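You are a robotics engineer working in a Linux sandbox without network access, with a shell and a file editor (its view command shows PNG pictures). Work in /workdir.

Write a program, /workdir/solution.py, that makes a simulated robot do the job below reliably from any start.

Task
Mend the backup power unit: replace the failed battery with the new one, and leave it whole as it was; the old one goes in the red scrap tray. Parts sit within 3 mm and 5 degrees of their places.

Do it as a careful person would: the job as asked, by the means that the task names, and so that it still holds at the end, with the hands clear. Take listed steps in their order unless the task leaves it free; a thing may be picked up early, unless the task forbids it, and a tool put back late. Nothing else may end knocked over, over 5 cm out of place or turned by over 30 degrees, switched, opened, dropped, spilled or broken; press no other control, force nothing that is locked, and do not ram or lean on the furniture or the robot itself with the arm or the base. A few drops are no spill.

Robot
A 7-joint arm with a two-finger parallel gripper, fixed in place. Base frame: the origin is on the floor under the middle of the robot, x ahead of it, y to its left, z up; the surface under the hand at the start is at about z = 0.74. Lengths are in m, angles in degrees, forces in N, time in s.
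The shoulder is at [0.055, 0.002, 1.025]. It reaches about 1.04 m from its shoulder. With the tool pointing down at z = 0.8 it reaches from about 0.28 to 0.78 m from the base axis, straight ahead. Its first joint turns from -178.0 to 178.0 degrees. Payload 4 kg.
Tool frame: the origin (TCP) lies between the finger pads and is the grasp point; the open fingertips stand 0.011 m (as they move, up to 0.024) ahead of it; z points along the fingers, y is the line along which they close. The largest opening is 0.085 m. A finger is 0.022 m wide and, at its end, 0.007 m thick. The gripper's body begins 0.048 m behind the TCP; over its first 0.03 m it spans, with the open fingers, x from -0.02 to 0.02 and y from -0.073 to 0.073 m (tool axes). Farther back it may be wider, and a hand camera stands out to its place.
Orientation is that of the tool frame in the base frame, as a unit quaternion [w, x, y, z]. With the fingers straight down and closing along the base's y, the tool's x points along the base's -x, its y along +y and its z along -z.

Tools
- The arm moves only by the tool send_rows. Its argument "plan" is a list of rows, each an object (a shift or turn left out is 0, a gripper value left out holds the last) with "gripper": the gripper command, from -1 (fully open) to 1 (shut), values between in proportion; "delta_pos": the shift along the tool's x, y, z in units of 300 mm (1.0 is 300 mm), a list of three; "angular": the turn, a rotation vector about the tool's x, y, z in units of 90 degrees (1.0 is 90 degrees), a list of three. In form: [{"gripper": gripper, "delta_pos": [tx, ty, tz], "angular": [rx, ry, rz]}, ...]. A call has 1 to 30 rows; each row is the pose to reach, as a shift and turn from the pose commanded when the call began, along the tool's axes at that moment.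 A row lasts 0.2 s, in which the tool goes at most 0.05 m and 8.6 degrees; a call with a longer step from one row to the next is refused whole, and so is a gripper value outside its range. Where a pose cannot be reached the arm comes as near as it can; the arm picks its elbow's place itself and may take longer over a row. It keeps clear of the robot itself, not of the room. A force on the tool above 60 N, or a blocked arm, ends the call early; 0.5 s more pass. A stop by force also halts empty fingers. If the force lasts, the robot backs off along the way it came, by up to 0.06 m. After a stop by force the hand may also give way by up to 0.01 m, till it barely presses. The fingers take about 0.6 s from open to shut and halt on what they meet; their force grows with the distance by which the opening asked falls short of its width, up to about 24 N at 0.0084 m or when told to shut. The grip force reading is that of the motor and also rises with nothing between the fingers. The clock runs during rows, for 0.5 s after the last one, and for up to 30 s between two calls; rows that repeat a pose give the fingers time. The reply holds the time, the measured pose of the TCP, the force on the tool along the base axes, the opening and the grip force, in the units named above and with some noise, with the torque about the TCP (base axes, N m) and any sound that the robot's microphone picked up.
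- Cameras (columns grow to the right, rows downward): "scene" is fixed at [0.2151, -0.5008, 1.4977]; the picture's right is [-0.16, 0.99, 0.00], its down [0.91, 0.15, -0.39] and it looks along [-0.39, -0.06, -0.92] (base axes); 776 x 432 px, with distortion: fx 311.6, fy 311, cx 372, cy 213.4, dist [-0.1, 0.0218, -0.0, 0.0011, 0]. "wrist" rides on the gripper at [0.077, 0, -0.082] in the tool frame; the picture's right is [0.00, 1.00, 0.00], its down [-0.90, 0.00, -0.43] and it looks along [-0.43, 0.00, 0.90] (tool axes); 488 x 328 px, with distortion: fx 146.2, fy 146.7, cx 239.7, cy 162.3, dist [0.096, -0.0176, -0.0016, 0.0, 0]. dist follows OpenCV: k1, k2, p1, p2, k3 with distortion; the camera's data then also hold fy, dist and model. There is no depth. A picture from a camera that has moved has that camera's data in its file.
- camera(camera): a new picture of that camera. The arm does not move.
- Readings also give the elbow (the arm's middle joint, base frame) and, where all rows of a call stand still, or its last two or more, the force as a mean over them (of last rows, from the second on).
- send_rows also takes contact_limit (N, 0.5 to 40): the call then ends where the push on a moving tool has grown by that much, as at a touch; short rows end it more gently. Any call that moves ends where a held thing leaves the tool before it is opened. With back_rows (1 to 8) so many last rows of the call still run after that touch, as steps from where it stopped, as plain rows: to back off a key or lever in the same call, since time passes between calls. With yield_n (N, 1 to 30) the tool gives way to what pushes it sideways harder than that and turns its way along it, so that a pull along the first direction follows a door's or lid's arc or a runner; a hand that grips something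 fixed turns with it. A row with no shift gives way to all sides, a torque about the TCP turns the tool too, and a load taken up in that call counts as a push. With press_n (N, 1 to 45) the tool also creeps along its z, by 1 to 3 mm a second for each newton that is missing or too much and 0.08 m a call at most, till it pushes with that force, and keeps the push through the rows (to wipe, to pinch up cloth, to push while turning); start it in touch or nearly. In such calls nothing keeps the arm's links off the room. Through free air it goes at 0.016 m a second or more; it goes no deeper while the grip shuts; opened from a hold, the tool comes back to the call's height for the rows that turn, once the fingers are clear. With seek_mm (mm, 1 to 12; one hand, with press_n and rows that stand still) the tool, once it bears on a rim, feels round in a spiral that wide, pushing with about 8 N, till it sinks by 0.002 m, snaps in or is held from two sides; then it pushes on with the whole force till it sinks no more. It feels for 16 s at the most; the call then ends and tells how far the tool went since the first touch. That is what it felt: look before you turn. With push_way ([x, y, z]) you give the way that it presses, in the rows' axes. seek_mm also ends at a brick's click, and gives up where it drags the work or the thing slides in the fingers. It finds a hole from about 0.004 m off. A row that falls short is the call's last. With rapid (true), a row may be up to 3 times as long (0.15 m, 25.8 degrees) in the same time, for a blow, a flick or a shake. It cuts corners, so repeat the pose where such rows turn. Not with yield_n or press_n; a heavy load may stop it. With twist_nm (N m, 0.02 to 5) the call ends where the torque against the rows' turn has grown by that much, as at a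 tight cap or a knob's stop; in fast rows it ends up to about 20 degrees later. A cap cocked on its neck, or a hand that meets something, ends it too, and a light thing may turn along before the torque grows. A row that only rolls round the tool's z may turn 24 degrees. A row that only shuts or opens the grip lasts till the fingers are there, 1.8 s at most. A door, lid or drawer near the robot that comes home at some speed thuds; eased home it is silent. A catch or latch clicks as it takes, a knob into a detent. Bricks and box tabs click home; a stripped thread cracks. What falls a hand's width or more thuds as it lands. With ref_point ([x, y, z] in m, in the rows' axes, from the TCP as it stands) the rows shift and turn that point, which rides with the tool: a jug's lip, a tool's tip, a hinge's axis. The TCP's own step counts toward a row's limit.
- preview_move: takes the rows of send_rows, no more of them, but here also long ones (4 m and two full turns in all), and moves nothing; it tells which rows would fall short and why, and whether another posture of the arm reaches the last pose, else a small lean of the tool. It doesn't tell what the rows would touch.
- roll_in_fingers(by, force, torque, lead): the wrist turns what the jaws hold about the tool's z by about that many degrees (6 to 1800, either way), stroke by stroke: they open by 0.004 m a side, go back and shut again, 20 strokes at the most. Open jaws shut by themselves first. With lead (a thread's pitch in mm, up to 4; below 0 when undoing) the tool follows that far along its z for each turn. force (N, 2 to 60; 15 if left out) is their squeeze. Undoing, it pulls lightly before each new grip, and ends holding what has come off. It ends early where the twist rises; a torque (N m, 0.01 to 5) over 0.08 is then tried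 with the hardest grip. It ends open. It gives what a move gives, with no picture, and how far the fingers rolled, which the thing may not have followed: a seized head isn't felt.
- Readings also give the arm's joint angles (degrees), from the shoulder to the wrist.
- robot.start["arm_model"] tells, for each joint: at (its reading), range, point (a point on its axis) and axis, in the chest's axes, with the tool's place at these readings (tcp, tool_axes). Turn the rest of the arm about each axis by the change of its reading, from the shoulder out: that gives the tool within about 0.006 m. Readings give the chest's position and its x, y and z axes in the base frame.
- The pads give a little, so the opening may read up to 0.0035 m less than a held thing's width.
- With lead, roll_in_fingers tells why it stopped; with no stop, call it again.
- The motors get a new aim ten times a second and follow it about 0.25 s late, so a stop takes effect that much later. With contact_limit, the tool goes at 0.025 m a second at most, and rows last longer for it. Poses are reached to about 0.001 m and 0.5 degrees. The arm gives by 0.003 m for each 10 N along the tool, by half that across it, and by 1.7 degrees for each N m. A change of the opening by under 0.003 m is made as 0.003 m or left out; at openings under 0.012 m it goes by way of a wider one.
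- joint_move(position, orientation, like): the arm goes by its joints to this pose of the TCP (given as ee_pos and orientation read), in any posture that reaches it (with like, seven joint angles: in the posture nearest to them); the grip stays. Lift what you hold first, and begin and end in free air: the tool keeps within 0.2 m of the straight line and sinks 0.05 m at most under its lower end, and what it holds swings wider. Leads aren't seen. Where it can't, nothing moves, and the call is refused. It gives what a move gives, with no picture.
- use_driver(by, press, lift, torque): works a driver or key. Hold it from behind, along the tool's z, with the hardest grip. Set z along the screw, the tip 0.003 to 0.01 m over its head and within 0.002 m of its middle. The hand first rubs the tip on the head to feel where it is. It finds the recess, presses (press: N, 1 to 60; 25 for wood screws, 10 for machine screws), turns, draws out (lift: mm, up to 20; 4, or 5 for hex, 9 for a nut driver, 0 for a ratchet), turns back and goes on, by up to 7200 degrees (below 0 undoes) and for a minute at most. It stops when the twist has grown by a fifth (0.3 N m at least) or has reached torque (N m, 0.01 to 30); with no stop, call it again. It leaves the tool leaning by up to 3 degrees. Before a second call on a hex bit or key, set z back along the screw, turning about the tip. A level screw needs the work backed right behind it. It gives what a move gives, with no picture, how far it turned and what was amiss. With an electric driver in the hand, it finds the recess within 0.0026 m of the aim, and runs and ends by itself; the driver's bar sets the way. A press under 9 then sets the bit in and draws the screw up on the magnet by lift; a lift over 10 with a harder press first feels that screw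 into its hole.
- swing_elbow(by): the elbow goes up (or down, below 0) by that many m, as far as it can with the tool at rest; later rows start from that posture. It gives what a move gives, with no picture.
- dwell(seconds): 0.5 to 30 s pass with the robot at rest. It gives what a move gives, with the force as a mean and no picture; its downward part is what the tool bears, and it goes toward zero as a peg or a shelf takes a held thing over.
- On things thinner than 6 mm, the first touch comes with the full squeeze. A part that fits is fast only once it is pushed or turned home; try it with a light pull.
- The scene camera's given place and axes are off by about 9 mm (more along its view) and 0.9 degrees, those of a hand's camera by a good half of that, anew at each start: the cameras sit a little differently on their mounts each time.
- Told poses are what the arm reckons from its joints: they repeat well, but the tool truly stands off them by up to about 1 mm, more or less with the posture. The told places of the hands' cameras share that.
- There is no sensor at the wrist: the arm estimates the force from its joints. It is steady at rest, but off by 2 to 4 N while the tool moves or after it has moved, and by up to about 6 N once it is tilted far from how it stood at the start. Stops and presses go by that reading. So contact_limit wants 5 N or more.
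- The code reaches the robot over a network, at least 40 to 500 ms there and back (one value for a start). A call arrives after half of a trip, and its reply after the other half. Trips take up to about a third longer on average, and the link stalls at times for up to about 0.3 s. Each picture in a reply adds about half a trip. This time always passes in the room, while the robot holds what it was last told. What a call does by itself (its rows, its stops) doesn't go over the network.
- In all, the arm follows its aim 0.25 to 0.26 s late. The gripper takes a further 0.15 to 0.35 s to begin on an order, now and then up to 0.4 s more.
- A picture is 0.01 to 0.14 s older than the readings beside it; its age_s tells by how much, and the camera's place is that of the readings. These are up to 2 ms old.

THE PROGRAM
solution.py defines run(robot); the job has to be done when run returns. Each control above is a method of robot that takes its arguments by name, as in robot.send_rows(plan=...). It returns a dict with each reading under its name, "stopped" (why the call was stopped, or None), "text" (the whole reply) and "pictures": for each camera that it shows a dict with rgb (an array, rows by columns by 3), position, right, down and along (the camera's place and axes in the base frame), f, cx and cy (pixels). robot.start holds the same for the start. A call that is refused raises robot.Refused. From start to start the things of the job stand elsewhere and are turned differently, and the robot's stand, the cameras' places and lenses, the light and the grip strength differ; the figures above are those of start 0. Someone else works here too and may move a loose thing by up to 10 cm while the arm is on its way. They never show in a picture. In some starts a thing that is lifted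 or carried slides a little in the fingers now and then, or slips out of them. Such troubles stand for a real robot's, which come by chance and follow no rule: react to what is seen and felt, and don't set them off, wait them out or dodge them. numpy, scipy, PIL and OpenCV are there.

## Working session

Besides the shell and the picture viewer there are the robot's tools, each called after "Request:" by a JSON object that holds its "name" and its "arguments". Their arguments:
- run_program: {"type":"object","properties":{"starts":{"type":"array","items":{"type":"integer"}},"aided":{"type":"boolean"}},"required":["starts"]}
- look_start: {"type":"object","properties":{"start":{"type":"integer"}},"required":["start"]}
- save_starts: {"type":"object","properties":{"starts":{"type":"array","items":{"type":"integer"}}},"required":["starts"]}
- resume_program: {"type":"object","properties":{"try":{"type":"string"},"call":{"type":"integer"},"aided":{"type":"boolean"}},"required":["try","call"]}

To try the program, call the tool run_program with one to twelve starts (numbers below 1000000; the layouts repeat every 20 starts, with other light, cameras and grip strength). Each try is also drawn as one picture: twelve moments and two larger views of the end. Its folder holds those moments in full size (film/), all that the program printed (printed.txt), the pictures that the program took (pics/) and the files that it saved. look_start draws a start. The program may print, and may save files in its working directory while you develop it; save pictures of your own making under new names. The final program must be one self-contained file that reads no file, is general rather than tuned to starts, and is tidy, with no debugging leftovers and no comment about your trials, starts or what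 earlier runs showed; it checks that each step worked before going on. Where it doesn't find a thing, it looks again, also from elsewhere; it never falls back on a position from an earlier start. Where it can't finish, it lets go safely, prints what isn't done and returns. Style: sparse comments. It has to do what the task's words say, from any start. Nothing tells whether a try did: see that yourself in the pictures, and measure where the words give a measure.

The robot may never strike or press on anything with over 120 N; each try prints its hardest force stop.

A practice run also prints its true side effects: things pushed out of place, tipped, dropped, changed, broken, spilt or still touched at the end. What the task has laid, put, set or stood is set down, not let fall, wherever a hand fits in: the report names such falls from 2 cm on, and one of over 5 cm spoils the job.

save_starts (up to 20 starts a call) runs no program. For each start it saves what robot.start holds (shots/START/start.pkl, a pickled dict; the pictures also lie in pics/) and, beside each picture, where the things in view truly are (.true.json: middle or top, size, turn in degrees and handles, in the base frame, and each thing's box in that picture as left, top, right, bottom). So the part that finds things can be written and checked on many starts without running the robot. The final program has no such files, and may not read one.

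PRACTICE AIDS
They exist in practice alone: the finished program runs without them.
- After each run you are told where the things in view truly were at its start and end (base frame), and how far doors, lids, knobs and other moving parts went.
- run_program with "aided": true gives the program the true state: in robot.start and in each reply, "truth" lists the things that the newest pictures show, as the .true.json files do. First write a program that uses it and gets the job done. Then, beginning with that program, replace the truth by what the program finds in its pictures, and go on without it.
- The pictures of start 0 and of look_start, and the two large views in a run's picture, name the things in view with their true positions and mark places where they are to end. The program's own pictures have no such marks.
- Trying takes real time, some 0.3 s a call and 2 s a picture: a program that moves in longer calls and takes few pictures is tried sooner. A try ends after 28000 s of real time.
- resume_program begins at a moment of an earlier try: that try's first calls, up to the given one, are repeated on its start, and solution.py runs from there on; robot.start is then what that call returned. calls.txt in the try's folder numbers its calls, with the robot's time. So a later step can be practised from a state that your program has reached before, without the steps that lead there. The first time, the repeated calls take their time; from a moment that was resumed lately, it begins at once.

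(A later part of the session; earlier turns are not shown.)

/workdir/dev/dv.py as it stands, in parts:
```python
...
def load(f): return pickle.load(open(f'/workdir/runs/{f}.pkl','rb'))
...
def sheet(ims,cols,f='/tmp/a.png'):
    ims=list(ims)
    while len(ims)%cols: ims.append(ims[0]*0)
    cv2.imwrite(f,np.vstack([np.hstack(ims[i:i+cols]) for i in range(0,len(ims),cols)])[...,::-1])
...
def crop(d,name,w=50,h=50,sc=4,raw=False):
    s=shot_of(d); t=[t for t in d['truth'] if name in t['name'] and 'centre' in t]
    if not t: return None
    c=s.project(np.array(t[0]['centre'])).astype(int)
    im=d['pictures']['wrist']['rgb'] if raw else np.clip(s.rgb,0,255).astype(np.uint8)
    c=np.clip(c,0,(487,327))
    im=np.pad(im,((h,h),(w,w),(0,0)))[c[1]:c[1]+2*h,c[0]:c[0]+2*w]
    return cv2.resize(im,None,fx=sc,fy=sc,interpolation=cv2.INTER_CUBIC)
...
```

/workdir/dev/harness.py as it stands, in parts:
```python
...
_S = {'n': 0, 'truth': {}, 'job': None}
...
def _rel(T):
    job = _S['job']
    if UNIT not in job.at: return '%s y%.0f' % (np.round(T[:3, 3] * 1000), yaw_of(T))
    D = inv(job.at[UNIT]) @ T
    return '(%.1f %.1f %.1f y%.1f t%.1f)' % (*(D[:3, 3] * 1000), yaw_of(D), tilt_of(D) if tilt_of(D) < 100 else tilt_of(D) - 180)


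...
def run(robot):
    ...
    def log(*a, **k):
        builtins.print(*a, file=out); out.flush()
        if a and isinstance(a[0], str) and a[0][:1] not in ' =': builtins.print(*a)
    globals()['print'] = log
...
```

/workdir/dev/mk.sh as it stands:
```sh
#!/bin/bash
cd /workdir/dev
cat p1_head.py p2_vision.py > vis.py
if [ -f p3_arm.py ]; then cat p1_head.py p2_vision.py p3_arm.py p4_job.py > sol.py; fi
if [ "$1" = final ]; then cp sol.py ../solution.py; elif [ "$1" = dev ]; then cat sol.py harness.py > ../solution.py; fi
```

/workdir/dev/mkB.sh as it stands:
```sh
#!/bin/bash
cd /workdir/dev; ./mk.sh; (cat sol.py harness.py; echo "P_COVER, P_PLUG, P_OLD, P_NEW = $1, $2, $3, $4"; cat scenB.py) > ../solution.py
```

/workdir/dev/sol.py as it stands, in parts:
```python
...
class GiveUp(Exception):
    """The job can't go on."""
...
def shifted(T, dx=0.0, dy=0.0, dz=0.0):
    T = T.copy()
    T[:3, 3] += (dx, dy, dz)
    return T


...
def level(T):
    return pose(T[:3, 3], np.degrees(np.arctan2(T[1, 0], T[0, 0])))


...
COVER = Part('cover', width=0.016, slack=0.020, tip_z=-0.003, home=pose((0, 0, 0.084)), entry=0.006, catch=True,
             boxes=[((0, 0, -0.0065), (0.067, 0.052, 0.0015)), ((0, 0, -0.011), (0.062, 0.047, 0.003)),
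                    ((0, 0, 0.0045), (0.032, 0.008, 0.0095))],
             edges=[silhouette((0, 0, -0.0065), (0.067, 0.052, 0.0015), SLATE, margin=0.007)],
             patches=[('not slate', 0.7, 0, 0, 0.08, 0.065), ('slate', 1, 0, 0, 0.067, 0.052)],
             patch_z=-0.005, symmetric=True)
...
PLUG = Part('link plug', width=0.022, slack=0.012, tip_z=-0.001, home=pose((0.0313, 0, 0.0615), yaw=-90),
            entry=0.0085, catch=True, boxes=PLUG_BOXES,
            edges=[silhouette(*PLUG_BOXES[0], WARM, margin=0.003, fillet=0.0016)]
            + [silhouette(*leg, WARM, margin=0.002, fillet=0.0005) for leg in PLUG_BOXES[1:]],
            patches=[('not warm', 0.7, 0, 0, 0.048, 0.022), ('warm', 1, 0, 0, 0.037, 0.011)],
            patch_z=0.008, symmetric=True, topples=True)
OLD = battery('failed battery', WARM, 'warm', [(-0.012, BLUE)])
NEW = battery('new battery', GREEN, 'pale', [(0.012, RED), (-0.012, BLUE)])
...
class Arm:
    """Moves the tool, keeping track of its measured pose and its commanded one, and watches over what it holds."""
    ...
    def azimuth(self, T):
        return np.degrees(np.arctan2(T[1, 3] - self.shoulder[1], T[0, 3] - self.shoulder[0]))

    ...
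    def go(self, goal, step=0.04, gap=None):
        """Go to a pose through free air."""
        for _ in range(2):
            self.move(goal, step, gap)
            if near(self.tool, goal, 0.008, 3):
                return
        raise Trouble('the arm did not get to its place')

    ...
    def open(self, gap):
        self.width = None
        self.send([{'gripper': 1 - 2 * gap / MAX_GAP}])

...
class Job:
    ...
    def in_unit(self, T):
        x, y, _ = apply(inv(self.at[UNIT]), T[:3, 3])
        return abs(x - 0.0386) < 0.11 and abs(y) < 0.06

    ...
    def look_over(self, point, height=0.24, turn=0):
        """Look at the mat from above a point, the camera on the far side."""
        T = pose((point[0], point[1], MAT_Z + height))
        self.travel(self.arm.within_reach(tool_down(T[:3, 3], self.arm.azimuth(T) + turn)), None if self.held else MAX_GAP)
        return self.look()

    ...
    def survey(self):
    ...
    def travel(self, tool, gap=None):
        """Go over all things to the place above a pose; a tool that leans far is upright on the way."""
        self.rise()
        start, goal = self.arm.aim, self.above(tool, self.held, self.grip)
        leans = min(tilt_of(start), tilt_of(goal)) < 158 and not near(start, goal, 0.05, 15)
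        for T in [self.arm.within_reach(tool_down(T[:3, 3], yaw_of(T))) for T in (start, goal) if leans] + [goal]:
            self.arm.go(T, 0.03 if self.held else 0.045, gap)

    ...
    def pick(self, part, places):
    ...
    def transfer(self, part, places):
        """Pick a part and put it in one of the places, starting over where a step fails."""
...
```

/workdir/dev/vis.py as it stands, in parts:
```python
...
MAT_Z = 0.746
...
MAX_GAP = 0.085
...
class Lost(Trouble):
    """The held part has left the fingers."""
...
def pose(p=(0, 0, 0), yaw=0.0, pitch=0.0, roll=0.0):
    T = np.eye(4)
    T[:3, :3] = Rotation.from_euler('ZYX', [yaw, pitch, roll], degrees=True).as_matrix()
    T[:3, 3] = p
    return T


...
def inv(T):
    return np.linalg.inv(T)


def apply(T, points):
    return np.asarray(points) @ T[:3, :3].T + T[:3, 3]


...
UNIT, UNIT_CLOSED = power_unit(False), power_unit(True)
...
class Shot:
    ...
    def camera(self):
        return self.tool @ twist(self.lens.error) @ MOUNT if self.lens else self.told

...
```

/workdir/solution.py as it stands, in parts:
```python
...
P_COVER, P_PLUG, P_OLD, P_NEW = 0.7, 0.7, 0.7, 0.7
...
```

```bash
cd /workdir/dev; cat > scenC.py <<'E'


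# ======== scenario: open the fingers at any moment of a carry, to exercise the recovery ========
_rng = np.random.default_rng()
_P = {'cover': P_COVER, 'link plug': P_PLUG, 'failed battery': P_OLD, 'new battery': P_NEW}
_send = Arm.send
def _send2(self, plan, end=None, **options):
    job = _S['job']
    if self.width and job.held and end is not None and len(plan) > 2 and 'press_n' not in options and _rng.random() < _P[job.held.name] * len(plan) / 45:
        k = int(_rng.integers(len(plan) - 1))
        T = self.aim @ pose(np.array(plan[k]['delta_pos']) * 0.3) @ job.grip
        floor = (job.at[UNIT] @ job.held.home)[2, 3] + 0.008 if job.in_unit(T) else MAT_Z - job.held.bottom + 0.015
        if T[2, 3] > floor and (job.in_unit(T) or _rng.random() < 0.4):
            _P[job.held.name] *= 0.75
            rows = [dict(r) for r in plan[:k + 2]]
            for r in rows[k:]: r['gripper'] = 1 - 2 * min(self.width + 0.008, MAX_GAP) / MAX_GAP
            self.width = None
            _send(self, rows, **options); self.aim = self.tool
            reply = job.robot.camera(camera='wrist')
            if _S['truth'][job.held][2] == _S['n']: print('DROP', job.held.name, 'from', np.round(apply(inv(job.at[UNIT]), T[:3, 3]) * 1000), 'to', _rel(_S['truth'][job.held][0]), 'tilt', _S['truth'][job.held][1], 'shot', _S['n'])
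            else: print('DROP', job.held.name, 'unseen', 'shot', _S['n'])
            raise Lost('dropped')
    return _send(self, plan, end, **options)
Arm.send = _send2
_print = print
E
sed 's/scenB/scenC/' mkB.sh > mkC.sh; chmod +x mkC.sh; ./mkC.sh 0.8 1.0 0.8 1.0
python - <<'E'
s=open('/workdir/dev/harness.py').read()
s=s.replace("if a and isinstance(a[0], str) and a[0][:1] not in ' =': builtins.print(*a)","if a and isinstance(a[0], str) and a[0].startswith(('Stop', 'The battery is', 'Traceback', 'BACK')): builtins.print(str(a[0])[:70] if a[0].startswith('Stop') else a[0])")
open('/workdir/dev/harness.py','w').write(s)
E
./mkC.sh 0.8 1.0 0.8 1.0
```

```text
(no output)
```

Request:
{"name": "run_program", "arguments": {"starts": [10,11,12,13,14,15,16,17], "aided": true}}

```text
start 10: the program ran to its end; ended at 402 s after 265 calls; force stops 0; side effects: none; picture: runs/019_start10/film.png
truly, at the start (base frame, m): new battery middle [0.341, -0.513, 0.772], turned 97.0 degrees; battery cover middle [0.484, -0.414, 0.83], turned -135.0 degrees; red scrap tray top [0.663, -0.236, 0.75], turned 45.0 degrees; green job board middle [0.47, -0.371, 0.743], turned -135.0 degrees; backup power unit middle [0.511, -0.387, 0.784], turned -135.0 degrees
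truly, at the end (base frame, m): battery cover middle [0.484, -0.415, 0.83], turned -135.0 degrees; failed battery middle [0.66, -0.235, 0.776], turned -135.0 degrees; red scrap tray top [0.663, -0.236, 0.75], turned 45.0 degrees; backup power unit middle [0.511, -0.387, 0.784], turned -135.0 degrees; green job board middle [0.47, -0.371, 0.743], turned -135.0 degrees; backup power leaflet middle [0.74, -0.507, 0.873], turned -134.0 degrees; red scrap tray middle [0.663, -0.236, 0.758], turned -135.0 degrees
The battery is replaced and the unit is whole again.

start 11: the program ran to its end; ended at 490 s after 257 calls; force stops 0; side effects: none; picture: runs/019_start11/film.png
truly, at the start (base frame, m): new battery middle [0.33, -0.47, 0.772], turned -98.0 degrees; battery cover middle [0.484, -0.273, 0.83], turned -135.0 degrees; red scrap tray top [0.663, -0.094, 0.75], turned 45.0 degrees; backup power unit middle [0.511, -0.246, 0.784], turned -135.0 degrees; green job board middle [0.47, -0.23, 0.743], turned -135.0 degrees; backup power leaflet middle [0.638, -0.482, 0.873], turned -138.0 degrees
truly, at the end (base frame, m): battery cover middle [0.484, -0.273, 0.83], turned -135.0 degrees; failed battery middle [0.662, -0.094, 0.776], turned -135.0 degrees; red scrap tray top [0.663, -0.094, 0.75], turned 45.0 degrees; backup power unit middle [0.511, -0.246, 0.784], turned -135.0 degrees; green job board middle [0.47, -0.23, 0.743], turned -135.0 degrees; backup power leaflet middle [0.638, -0.482, 0.873], turned -138.0 degrees; red scrap tray middle [0.663, -0.094, 0.758], turned -135.0 degrees
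The battery is replaced and the unit is whole again.

start 12: the program ran to its end; ended at 415 s after 221 calls; force stops 0; side effects: none; picture: runs/019_start12/film.png
truly, at the start (base frame, m): new battery middle [0.281, -0.429, 0.772], turned -142.0 degrees; battery cover middle [0.484, -0.273, 0.83], turned -135.0 degrees; red scrap tray top [0.663, -0.094, 0.75], turned 45.0 degrees; backup power unit middle [0.511, -0.246, 0.784], turned -135.0 degrees; red scrap tray middle [0.663, -0.094, 0.758], turned -135.0 degrees; green job board middle [0.47, -0.23, 0.743], turned -135.0 degrees
truly, at the end (base frame, m): new battery middle [0.281, -0.429, 0.772], turned -142.0 degrees; battery link plug middle [0.577, -0.057, 0.757], turned 146.0 degrees; battery cover middle [0.389, -0.177, 0.76], turned -135.0 degrees; failed battery middle [0.483, -0.274, 0.778], turned -135.0 degrees; red scrap tray top [0.663, -0.094, 0.75], turned 45.0 degrees; red scrap tray middle [0.663, -0.094, 0.758], turned -135.0 degrees; backup power unit middle [0.511, -0.246, 0.784], turned -135.0 degrees; green job board middle [0.47, -0.23, 0.743], turned -135.0 degrees; backup power leaflet middle [0.753, -0.415, 0.873], turned -147.0 degrees
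Stopped: the link plug could not be put in its place. Not done: pull t

start 13: the program ran to its end; ended at 248 s after 158 calls; force stops 0; side effects: none; picture: runs/019_start13/film.png
truly, at the start (base frame, m): new battery middle [0.377, -0.493, 0.772], turned 91.0 degrees; battery cover middle [0.448, -0.379, 0.83], turned -135.0 degrees; red scrap tray top [0.627, -0.2, 0.75], turned 45.0 degrees; red scrap tray middle [0.627, -0.2, 0.758], turned -135.0 degrees; backup power unit middle [0.475, -0.352, 0.784], turned -135.0 degrees; green job board middle [0.435, -0.336, 0.743], turned -135.0 degrees
truly, at the end (base frame, m): battery cover middle [0.448, -0.379, 0.83], turned -135.0 degrees; backup power unit middle [0.476, -0.352, 0.784], turned -135.0 degrees; green job board middle [0.435, -0.336, 0.743], turned -135.0 degrees; backup power leaflet middle [0.608, -0.588, 0.873], turned -139.0 degrees; red scrap tray middle [0.627, -0.2, 0.758], turned -135.0 degrees
The battery is replaced and the unit is whole again.

start 14: the program ran to its end; ended at 345 s after 226 calls; force stops 0; side effects: none; picture: runs/019_start14/film.png
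truly, at the start (base frame, m): new battery middle [0.375, -0.424, 0.772], turned -56.0 degrees; battery cover middle [0.59, -0.308, 0.83], turned -135.0 degrees; red scrap tray top [0.769, -0.13, 0.75], turned 45.0 degrees
truly, at the end (base frame, m): battery cover middle [0.59, -0.308, 0.83], turned -135.0 degrees; failed battery middle [0.769, -0.129, 0.776], turned -135.0 degrees; red scrap tray top [0.769, -0.13, 0.75], turned 45.0 degrees; backup power unit middle [0.617, -0.281, 0.784], turned -135.0 degrees; green job board middle [0.576, -0.265, 0.743], turned -135.0 degrees; backup power leaflet middle [0.838, -0.478, 0.873], turned -131.0 degrees; red scrap tray middle [0.769, -0.13, 0.758], turned -135.0 degrees
The battery is replaced and the unit is whole again.

start 15: the program ran to its end; ended at 292 s after 170 calls; force stops 0; side effects: none; picture: runs/019_start15/film.png
truly, at the start (base frame, m): new battery middle [0.378, -0.525, 0.772], turned -17.0 degrees; battery cover middle [0.484, -0.344, 0.83], turned -135.0 degrees; red scrap tray top [0.663, -0.165, 0.75], turned 45.0 degrees; red scrap tray middle [0.663, -0.165, 0.758], turned -135.0 degrees; backup power unit middle [0.511, -0.317, 0.784], turned -135.0 degrees
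truly, at the end (base frame, m): battery cover middle [0.483, -0.344, 0.83], turned -135.0 degrees; failed battery middle [0.661, -0.165, 0.776], turned -135.0 degrees; red scrap tray top [0.663, -0.165, 0.75], turned 45.0 degrees; backup power unit middle [0.511, -0.317, 0.784], turned -135.0 degrees; green job board middle [0.47, -0.301, 0.743], turned -135.0 degrees; red scrap tray middle [0.663, -0.165, 0.758], turned -135.0 degrees; backup power leaflet middle [0.806, -0.46, 0.873], turned -141.0 degrees
The battery is replaced and the unit is whole again.

start 16: the program ran to its end; ended at 182 s after 122 calls; force stops 0; side effects: none; picture: runs/019_start16/film.png
truly, at the start (base frame, m): new battery middle [0.456, -0.486, 0.772], turned 50.0 degrees; battery cover middle [0.59, -0.308, 0.83], turned -135.0 degrees; red scrap tray top [0.769, -0.13, 0.75], turned 45.0 degrees
truly, at the end (base frame, m): battery cover middle [0.59, -0.309, 0.83], turned -135.0 degrees; failed battery middle [0.768, -0.128, 0.776], turned -135.0 degrees; red scrap tray top [0.769, -0.13, 0.75], turned 45.0 degrees; backup power unit middle [0.617, -0.281, 0.784], turned -135.0 degrees; green job board middle [0.576, -0.265, 0.743], turned -135.0 degrees; red scrap tray middle [0.769, -0.13, 0.758], turned -135.0 degrees; backup power leaflet middle [0.881, -0.42, 0.873], turned -141.0 degrees
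The battery is replaced and the unit is whole again.

start 17: the program ran to its end; ended at 333 s after 201 calls; force stops 0; side effects: none; picture: runs/019_start17/film.png
truly, at the start (base frame, m): new battery middle [0.015, -0.695, 0.772], turned 134.0 degrees; battery cover middle [0.149, -0.635, 0.83], turned -180.0 degrees; red scrap tray top [0.402, -0.635, 0.75], turned 0.0 degrees; green job board middle [0.17, -0.595, 0.743], turned -180.0 degrees; backup power unit middle [0.188, -0.635, 0.784], turned -180.0 degrees
truly, at the end (base frame, m): new battery middle [0.015, -0.695, 0.772], turned 134.0 degrees; battery link plug middle [0.198, -0.635, 0.815], turned 0.0 degrees; battery cover middle [0.15, -0.501, 0.76], turned 180.0 degrees; failed battery middle [0.148, -0.635, 0.778], turned 180.0 degrees; red scrap tray top [0.402, -0.635, 0.75], turned 0.0 degrees; backup power unit middle [0.187, -0.635, 0.784], turned 180.0 degrees; green job board middle [0.17, -0.595, 0.743], turned 180.0 degrees; red scrap tray middle [0.402, -0.635, 0.758], turned 180.0 degrees; backup power leaflet middle [0.213, -0.945, 0.873], turned 173.0 degrees
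Stopped: the link plug could not be put in its place. Not done: pull t
```

```bash
cd /workdir/runs; for d in 019_*; do echo $d; grep -v '^ \|^==\|left the fingers' $d/log.txt | uniq -c | cut -c6-140; done
```

```text
019_start10
 1 DROP link plug from [ 31.   0. 110.] to (20.4 -0.6 67.0 y-80.7 t0.0) tilt 43 shot 12
 1 Trying again: the link plug is not where the hand came down.
 2 The link plug has toppled and is being set upright.
 1 DROP link plug from [131. 125.  80.] to (132.9 125.9 11.0 y-97.7 t0.0) tilt 90 shot 25
 4 The link plug has toppled and is being set upright.
 2 Trying again: the link plug is not where the hand came down.
 1 The link plug has toppled and is being set upright.
 1 The battery is replaced and the unit is whole again.
019_start11
 1 Trying again: the link plug is not where the hand came down.
 1 DROP link plug from [31. -0. 96.] to (34.6 0.5 67.0 y-90.7 t0.0) tilt 32 shot 33
 4 Trying again: the link plug is not where the hand came down.
 1 Trying again: the fingers missed the link plug.
 2 The link plug has toppled and is being set upright.
 1 The battery is replaced and the unit is whole again.
019_start12
 1 DROP link plug from [ 89.  60. 109.] to (138.4 118.0 11.0 y-132.5 t0.0) tilt 180 shot 14
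 1 The link plug has toppled and is being set upright.
 2 Trying again: the link plug is not where the hand came down.
 2 The link plug has toppled and is being set upright.
 1 Trying again: the link plug is not where the hand came down.
 1 The link plug has toppled and is being set upright.
 1 DROP link plug from [211. 125.  56.] to (210.5 124.3 11.0 y-104.5 t0.0) tilt 90 shot 44
 1 The link plug has toppled and is being set upright.
 1 DROP link plug from [213. 125. 109.] to (182.8 134.6 11.0 y95.5 t0.0) tilt 180 shot 50
 1 The link plug has toppled and is being set upright.
 1 DROP link plug from [181. 135. 110.] to (189.9 130.5 11.0 y96.5 t0.0) tilt 180 shot 54
 1 The link plug has toppled and is being set upright.
 1 Trying again: the link plug is not where the hand came down.
 1 Stopped: the link plug could not be put in its place. Not done: pull the link plug; put the failed battery in the tray; put the new 
019_start13
 1 DROP cover from [ 13.  21. 112.] to (17.5 29.5 90.0 y-179.7 t0.0) tilt 0 shot 7
 1 DROP failed battery from [253.   2. 105.] to (254.0 4.0 30.0 y-0.6 t0.0) tilt 0 shot 22
 1 DROP failed battery from [254.   1.  56.] to (254.7 3.3 30.0 y-0.6 t0.0) tilt 0 shot 27
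 1 The battery is replaced and the unit is whole again.
019_start14
 1 DROP link plug from [131. 125. 105.] to (114.9 125.1 11.0 y-96.0 t0.0) tilt 90 shot 13
 1 The link plug has toppled and is being set upright.
 1 DROP link plug from [-129.  -15.   32.] to (-126.9 -14.9 11.0 y-99.0 t0.0) tilt 90 shot 19
 1 The link plug has toppled and is being set upright.
 1 DROP link plug from [131. 125.  81.] to (131.2 125.8 11.0 y-87.0 t0.0) tilt 0 shot 29
 1 DROP failed battery from [253.  16.  95.] to (254.3 15.2 30.0 y-0.9 t0.0) tilt 0 shot 39
 1 DROP new battery from [  0.   0. 124.] to (8.3 2.1 54.0 y-2.9 t0.0) tilt 0 shot 47
 1 DROP cover from [-0.  0. 99.] to (1.9 0.3 85.0 y-179.9 t0.0) tilt 0 shot 63
 1 The battery is replaced and the unit is whole again.
019_start15
 1 DROP failed battery from [ -1.   1. 124.] to (-1.1 0.4 32.0 y-0.2 t0.0) tilt 0 shot 16
 1 DROP failed battery from [253.  -1. 104.] to (252.8 -1.1 30.0 y-1.2 t0.0) tilt 0 shot 21
 1 DROP new battery from [-0. -0. 58.] to (-0.7 0.3 32.0 y-1.2 t0.0) tilt 0 shot 31
 1 DROP new battery from [ -0.   1. 124.] to (-2.1 -1.1 32.0 y-0.2 t0.0) tilt 0 shot 35
 1 The battery is replaced and the unit is whole again.
019_start16
 1 DROP new battery from [-54. -15. 124.] to (-55.5 -15.6 102.0 y-47.7 t0.0) tilt 0 shot 21
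 1 The battery is replaced and the unit is whole again.
019_start17
 1 DROP link plug from [ 31.  -0. 110.] to (49.7 0.5 69.0 y90.4 t0.0) tilt 105 shot 11
 7 Trying again: the link plug is not where the hand came down.
 1 Trying again: the link plug does not stay in sight.
 3 Trying again: the link plug is not where the hand came down.
 1 Stopped: the link plug could not be put in its place. Not done: pull the link plug; put the failed battery in the tray; put the new 
```

```bash
cd /workdir/dev; cat > t19.py <<'E'
from dv import *
ims=[]
for f in ('019_start10/s013','019_start11/s034','019_start17/s012','018_start6/s019','018_start9/s026','018_start4/s027','018_start0/s008','018_start2/s008','018_start3/s023','018_start5/s026','018_start1/s066','018_start9/s015'):
    d=load(f); n={'018_start0':'cover','018_start2':'cover','018_start3':'failed','018_start5':'new','018_start1':'failed'}.get(f[:-5],'plug')
    im=crop(d,n,66,55,3)
    ims.append(im if im is not None else np.zeros((330,396,3),np.uint8))
sheet(ims,4)
E
python t19.py; cd ../runs; sed -n '/shot 25/,$p' 019_start10/log.txt | grep 'track\|spot\|grasp\|Trying\|grip' | cut -c1-150 | head -48
```

```text
     spot link plug True 0.6s ('(131.0 126.6 11.5 y-90.1 t0.0)', 'err(-1.8 -0.8 0.5 y7.6 T90) !!!')
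     grasp [ 0.    0.   23.26] [  0.   0. 180.] 0.022 0.034 0.1s
     track link plug True good 0.92/33 dev 0.31 (131.7 126.2 11.0 y-90.3 t90.0) err(-1.1 -0.6 0.0 y7.4 T90) !!!
     grasp [ 0.   19.48  4.25] [ 0.  0. 90.] 0.0145 0.026500000000000003 0.7s
     track link plug True good 0.93/38 dev 0.30 (131.8 126.1 11.0 y-90.2 t90.0) err(-0.9 -0.6 0.0 y7.5 T90) !!!
     track link plug True good 0.99/35 dev 0.21 (132.0 126.2 11.0 y-90.1 t90.0) err(-0.8 -0.4 0.0 y7.6 T90) !!!
     grip good 1.00/17 dev 0.55 [ 0.22 -4.28 19.66] [ -0.     0.19 -90.17] (131.3 125.0 108.5 y-89.9 t89.9) err(-0.5 -0.7 -0.5 y66.8 T90) !!!
     track link plug True good 0.91/38 dev 0.33 (131.1 125.9 11.0 y-90.6 t90.0) err(-1.3 -0.2 0.0 y6.1 T90) !!!
     spot link plug True 0.4s ('(130.6 125.6 11.0 y-90.3 t90.0)', 'err(-1.4 -0.8 0.0 y6.4 T90) !!!')
     grasp [ 0.   19.48  4.25] [ 0.  0. 90.] 0.0145 0.026500000000000003 0.7s
     track link plug True good 0.93/38 dev 0.30 (131.4 125.3 11.0 y-90.2 t90.0) err(-0.6 -0.4 0.0 y6.5 T90) !!!
     track link plug True good 0.99/34 dev 0.22 (131.2 125.4 11.0 y-90.2 t90.0) err(-0.9 -0.5 0.0 y6.5 T90) !!!
     grip good 1.00/17 dev 0.53 [ 0.34 -4.37 19.31] [ -0.1    0.2  -90.03] (130.7 124.8 109.0 y-90.2 t89.9) err(-0.8 -0.3 0.0 y-0.6 T90)
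     track link plug True good 0.92/38 dev 0.32 (130.9 125.7 11.0 y-90.2 t90.0) err(-1.3 -0.5 0.0 y6.4 T90) !!!
     grasp [ 0.   19.48  4.25] [ 0.  0. 90.] 0.0145 0.026500000000000003 0.7s
     track link plug True good 0.93/38 dev 0.36 (131.0 125.5 11.0 y-90.2 t90.0) err(-1.1 -0.6 0.0 y6.5 T90) !!!
     track link plug True good 0.99/34 dev 0.23 (130.9 125.3 11.0 y-89.8 t90.0) err(-1.0 -0.8 0.0 y6.9 T90) !!!
     grip good 0.98/17 dev 0.53 [ 0.39 -4.4  19.02] [  0.11  -0.09 -89.9 ] (131.6 124.7 108.8 y-89.9 t90.0) err(-0.1 -0.7 -0.2 y13.8 T90) !!!
     track link plug True good 0.92/38 dev 0.31 (131.4 125.1 11.0 y-90.3 t90.0) err(-1.5 -0.6 0.0 y6.4 T90) !!!
     grasp [ 0.   19.48  4.25] [ 0.  0. 90.] 0.0145 0.026500000000000003 0.7s
     track link plug True good 0.93/38 dev 0.30 (131.1 125.0 11.0 y-90.2 t90.0) err(-1.6 -0.9 0.0 y6.5 T90) !!!
     track link plug True good 0.97/33 dev 0.21 (131.2 125.3 11.0 y-89.9 t90.0) err(-1.8 -0.6 0.0 y6.7 T90) !!!
     grip good 1.00/17 dev 0.53 [ 0.84 -3.99 20.32] [ -0.26  -0.22 -89.95] (131.4 124.3 108.9 y-90.2 t89.9) err(-1.0 -1.1 -0.1 y-54.5 T90) !!!
     track link plug True good 0.92/38 dev 0.32 (131.5 124.5 11.0 y-90.8 t90.0) err(-1.0 -1.0 0.0 y5.9 T90) !!!
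     spot link plug True 0.4s ('(131.0 125.2 11.0 y-90.6 t90.0)', 'err(-1.8 -0.8 0.0 y6.1 T90) !!!')
     grasp [ 0.   19.48  4.25] [ 0.  0. 90.] 0.0145 0.026500000000000003 0.6s
     track link plug True good 0.93/38 dev 0.31 (131.5 124.6 11.0 y-90.9 t90.0) err(-1.1 -0.8 0.0 y5.8 T90) !!!
     track link plug False good 0.00/0 dev 20.00 (131.5 124.6 11.0 y-90.9 t90.0) err(-35.1 -54.8 0.0 y16.8 T90) !!!
Trying again: the link plug is not where the hand came down.
     grasp [ 0.   19.48  4.25] [ 0.  0. 90.] 0.0145 0.026500000000000003 0.7s
     track link plug False good 0.00/0 dev 20.00 (131.5 124.6 11.0 y-90.9 t90.0) err(-35.1 -54.8 0.0 y16.8 T90) !!!
     spot link plug True 0.3s ('(194.8 139.1 11.0 y-98.5 t90.0)', 'err(-0.2 -0.1 -0.0 y9.2 T90) !!!')
     grasp [ 0.    8.49 10.19] [ -90.  -55. -180.] 0.0736 0.085 0.5s
     track link plug True good 0.97/29 dev 0.24 (194.5 139.4 11.0 y-98.3 t90.0) err(-0.7 -0.0 0.0 y9.4 T90) !!!
     track link plug True good 0.76/18 dev 0.77 (199.1 139.9 11.0 y-99.7 t90.0) err(2.2 3.5 0.0 y7.9 T90) !!!
Trying again: the link plug is not where the hand came down.
     grasp [ 0.    8.49 10.19] [ -90.  -55. -180.] 0.0736 0.085 0.5s
     track link plug True good 0.97/29 dev 0.23 (194.6 139.4 11.0 y-98.1 t90.0) err(-0.7 0.0 0.0 y9.6 T90) !!!
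     track link plug True good 0.80/19 dev 0.73 (198.2 139.7 11.0 y-99.5 t90.0) err(1.8 2.8 0.0 y8.2 T90) !!!
     grip good 0.87/13 dev 5.32 [-2.39  0.02 13.67] [ -90.1     0.12 -125.07] (170.0 125.5 110.5 y-90.1 t0.2) err(-1.4 -1.2 -1.5 y0.6 T2)
     track link plug True good 0.96/23 dev 0.32 (171.0 124.9 11.5 y-90.7 t0.0) err(-1.2 -0.9 0.5 y-0.0 T0)
     spot link plug True 0.4s ('(170.6 126.1 11.5 y-91.1 t0.0)', 'err(-2.3 -0.4 0.5 y-0.4 T0)')
     grasp [ 0.    0.   23.26] [  0.   0. 180.] 0.022 0.034 0.1s
     track link plug True good 0.98/30 dev 0.47 (171.6 126.5 11.5 y-90.9 t0.0) err(-1.9 0.7 0.5 y-0.2 T0)
     track link plug True good 0.96/29 dev 0.31 (171.7 125.9 11.5 y-91.0 t0.0) err(-1.4 0.4 0.5 y-0.3 T0)
     grip good 0.99/14 dev 0.56 [ 0.3  -0.01 23.33] [  -0.06    0.03 -179.85] (131.3 125.0 109.6 y-90.2 t0.1) err(-0.5 -0.7 0.6 y-0.5 T0)
     track link plug True good 0.95/29 dev 0.49 (131.4 125.3 11.5 y-90.4 t0.0) err(-1.7 -0.5 0.5 y-0.7 T0)
     grasp [ 0.    0.   27.29] [  0.   0. 180.] 0.043 0.053 0.0s
```

View /tmp/a.png

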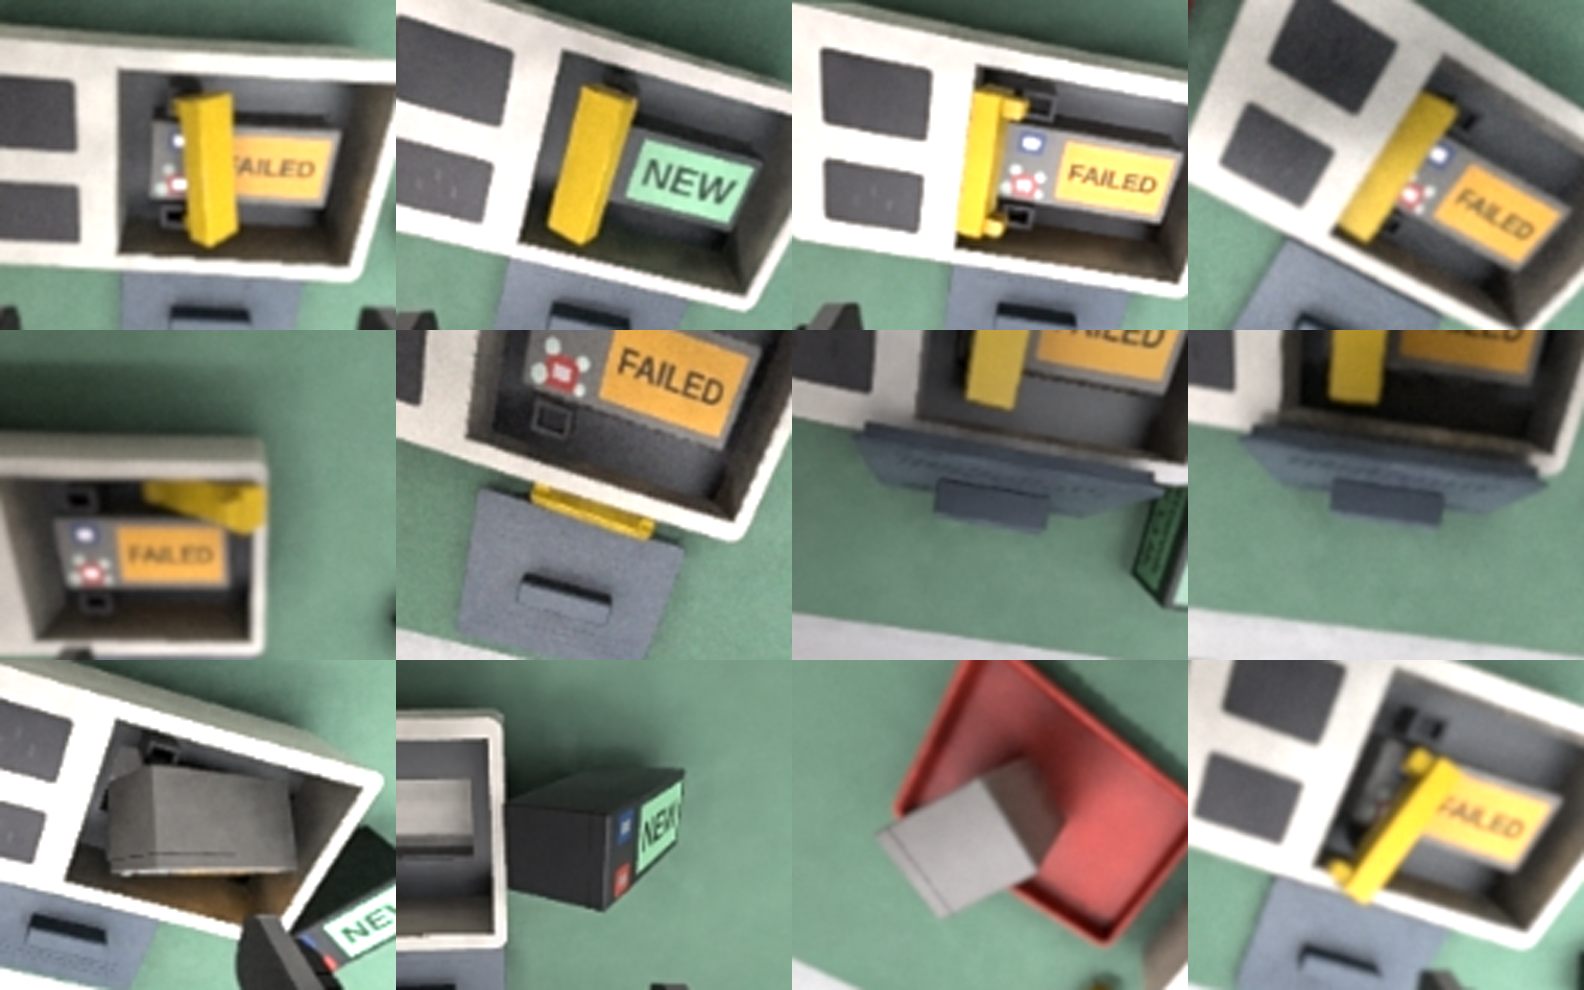

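```bash
cd /workdir/dev; for f in p1_head p2_vision p3_arm p4_job; do cp $f.py $f.v3; done; cp sol.py sol.v3; cat bench2.py; nproc
```

```text
from dv import *
import sys
C=pickle.load(open('/tmp/cases.pkl','rb')); M={m.name:m for m in NAMES.values()}
R={}
for f,v,name,G,U in C:
    if name not in sys.argv[1]: continue
    m=M[name]
    res=search(v,m,at_height(U,MAT_Z-m.bottom),(0.55,0.35))
    rank,true,false=9,(0,0),(0,0)
    for i,(sc,T) in enumerate(res):
        if G[2,3]+m.bottom>0.748: T=shifted(T,dz=0.004)
        fit=Fit([v],m,T,FLAT); e=err(fit.pose,G,m.symmetric)
        ok=np.linalg.norm(e[:2])<9 and abs(e[3])<4
        g=fit.good if fit.holds(0.3,0.002) else 0
        if ok and sc+g>sum(true): rank,true=min(rank,i),(sc,g)
        if not ok and sc+g>sum(false): false=(sc,g); fe=e
    R.setdefault(name,[]).append((rank,*true,*false))
    if rank>1 or sum(true)<1.35 or sum(false)>1.15: print(f,name,rank,np.array(true),np.array(false),fe if sum(false) else '')
for k,a in R.items(): a=np.array(a); print(k,len(a),'mean',a.mean(0),'min',a.min(0),'max',a.max(0))
2
```

```bash
cd /workdir/dev; cat > scenD.py <<'E'


# ======== scenario: collect views of parts that have fallen awkwardly ========
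def _run(robot):
    rng = np.random.default_rng()
    job = Job(robot)
    job.survey()
    def drop(part, places, xy, yaw=0.0, dz=0.0):
        job.pick(part, places)
        T = job.at[UNIT] @ pose((*xy, 0), yaw) @ part.home @ inv(job.grip)
        job.travel(T)
        job.arm.go(shifted(job.arm.aim, dz=dz))
        lost = level(job.arm.tool @ job.grip)
        job.arm.open(job.grasp.gap); job.held = None; job.at[part] = lost
        n = _S['n'] + 1
        for turn in (-135, -65, 0, 65, 135):
            way = np.radians(job.arm.azimuth(lost) + turn)
            job.look_over(lost[:3, 3] + 0.04 * (turn != 0) * np.array([np.cos(way), np.sin(way), 0]), 0.17, turn)
        G, tilt, _ = _S['truth'][part]
        print('CASE', part.name, n, _rel(G), 'tilt', tilt)
        job.at[part] = G
        return G, tilt
    def safe(f):
        try: return f()
        except Trouble as e: print('scenario trouble', e); raise GiveUp('x')
    kind = rng.integers(4)
    if kind == 0:
        G, tilt = drop(COVER, job.parking, (rng.uniform(-0.02, 0.02), rng.uniform(0.058, 0.095)), rng.uniform(-15, 15))
        if tilt < 5: job.transfer(COVER, job.parking)
        else: job.at[COVER] = job.at[UNIT] @ pose((0, 0.085, 0.05), roll=-70)
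    else:
        job.transfer(COVER, job.parking)
    if kind in (0, 1, 2):
        drop(PLUG, job.parking, (rng.uniform(0, 1) ** 2 * 0.02 * rng.choice([-1, 1]), rng.uniform(0, 1) ** 2 * 0.03), rng.uniform(-15, 15), -rng.uniform(0, 0.01))
    else:
        job.transfer(PLUG, job.parking)
        drop(OLD, job.tray_places, (rng.choice([rng.uniform(0.02, 0.06), rng.uniform(0.15, 0.2)]), rng.uniform(-0.01, 0.01)), rng.uniform(-5, 5))
    drop(NEW, job.home_place, (rng.uniform(-0.11, -0.072), rng.uniform(-0.02, 0.02)), rng.uniform(-40, 40))
E
./mk.sh; cat sol.py harness.py scenD.py > ../solution.py
```

```text
(no output)
```

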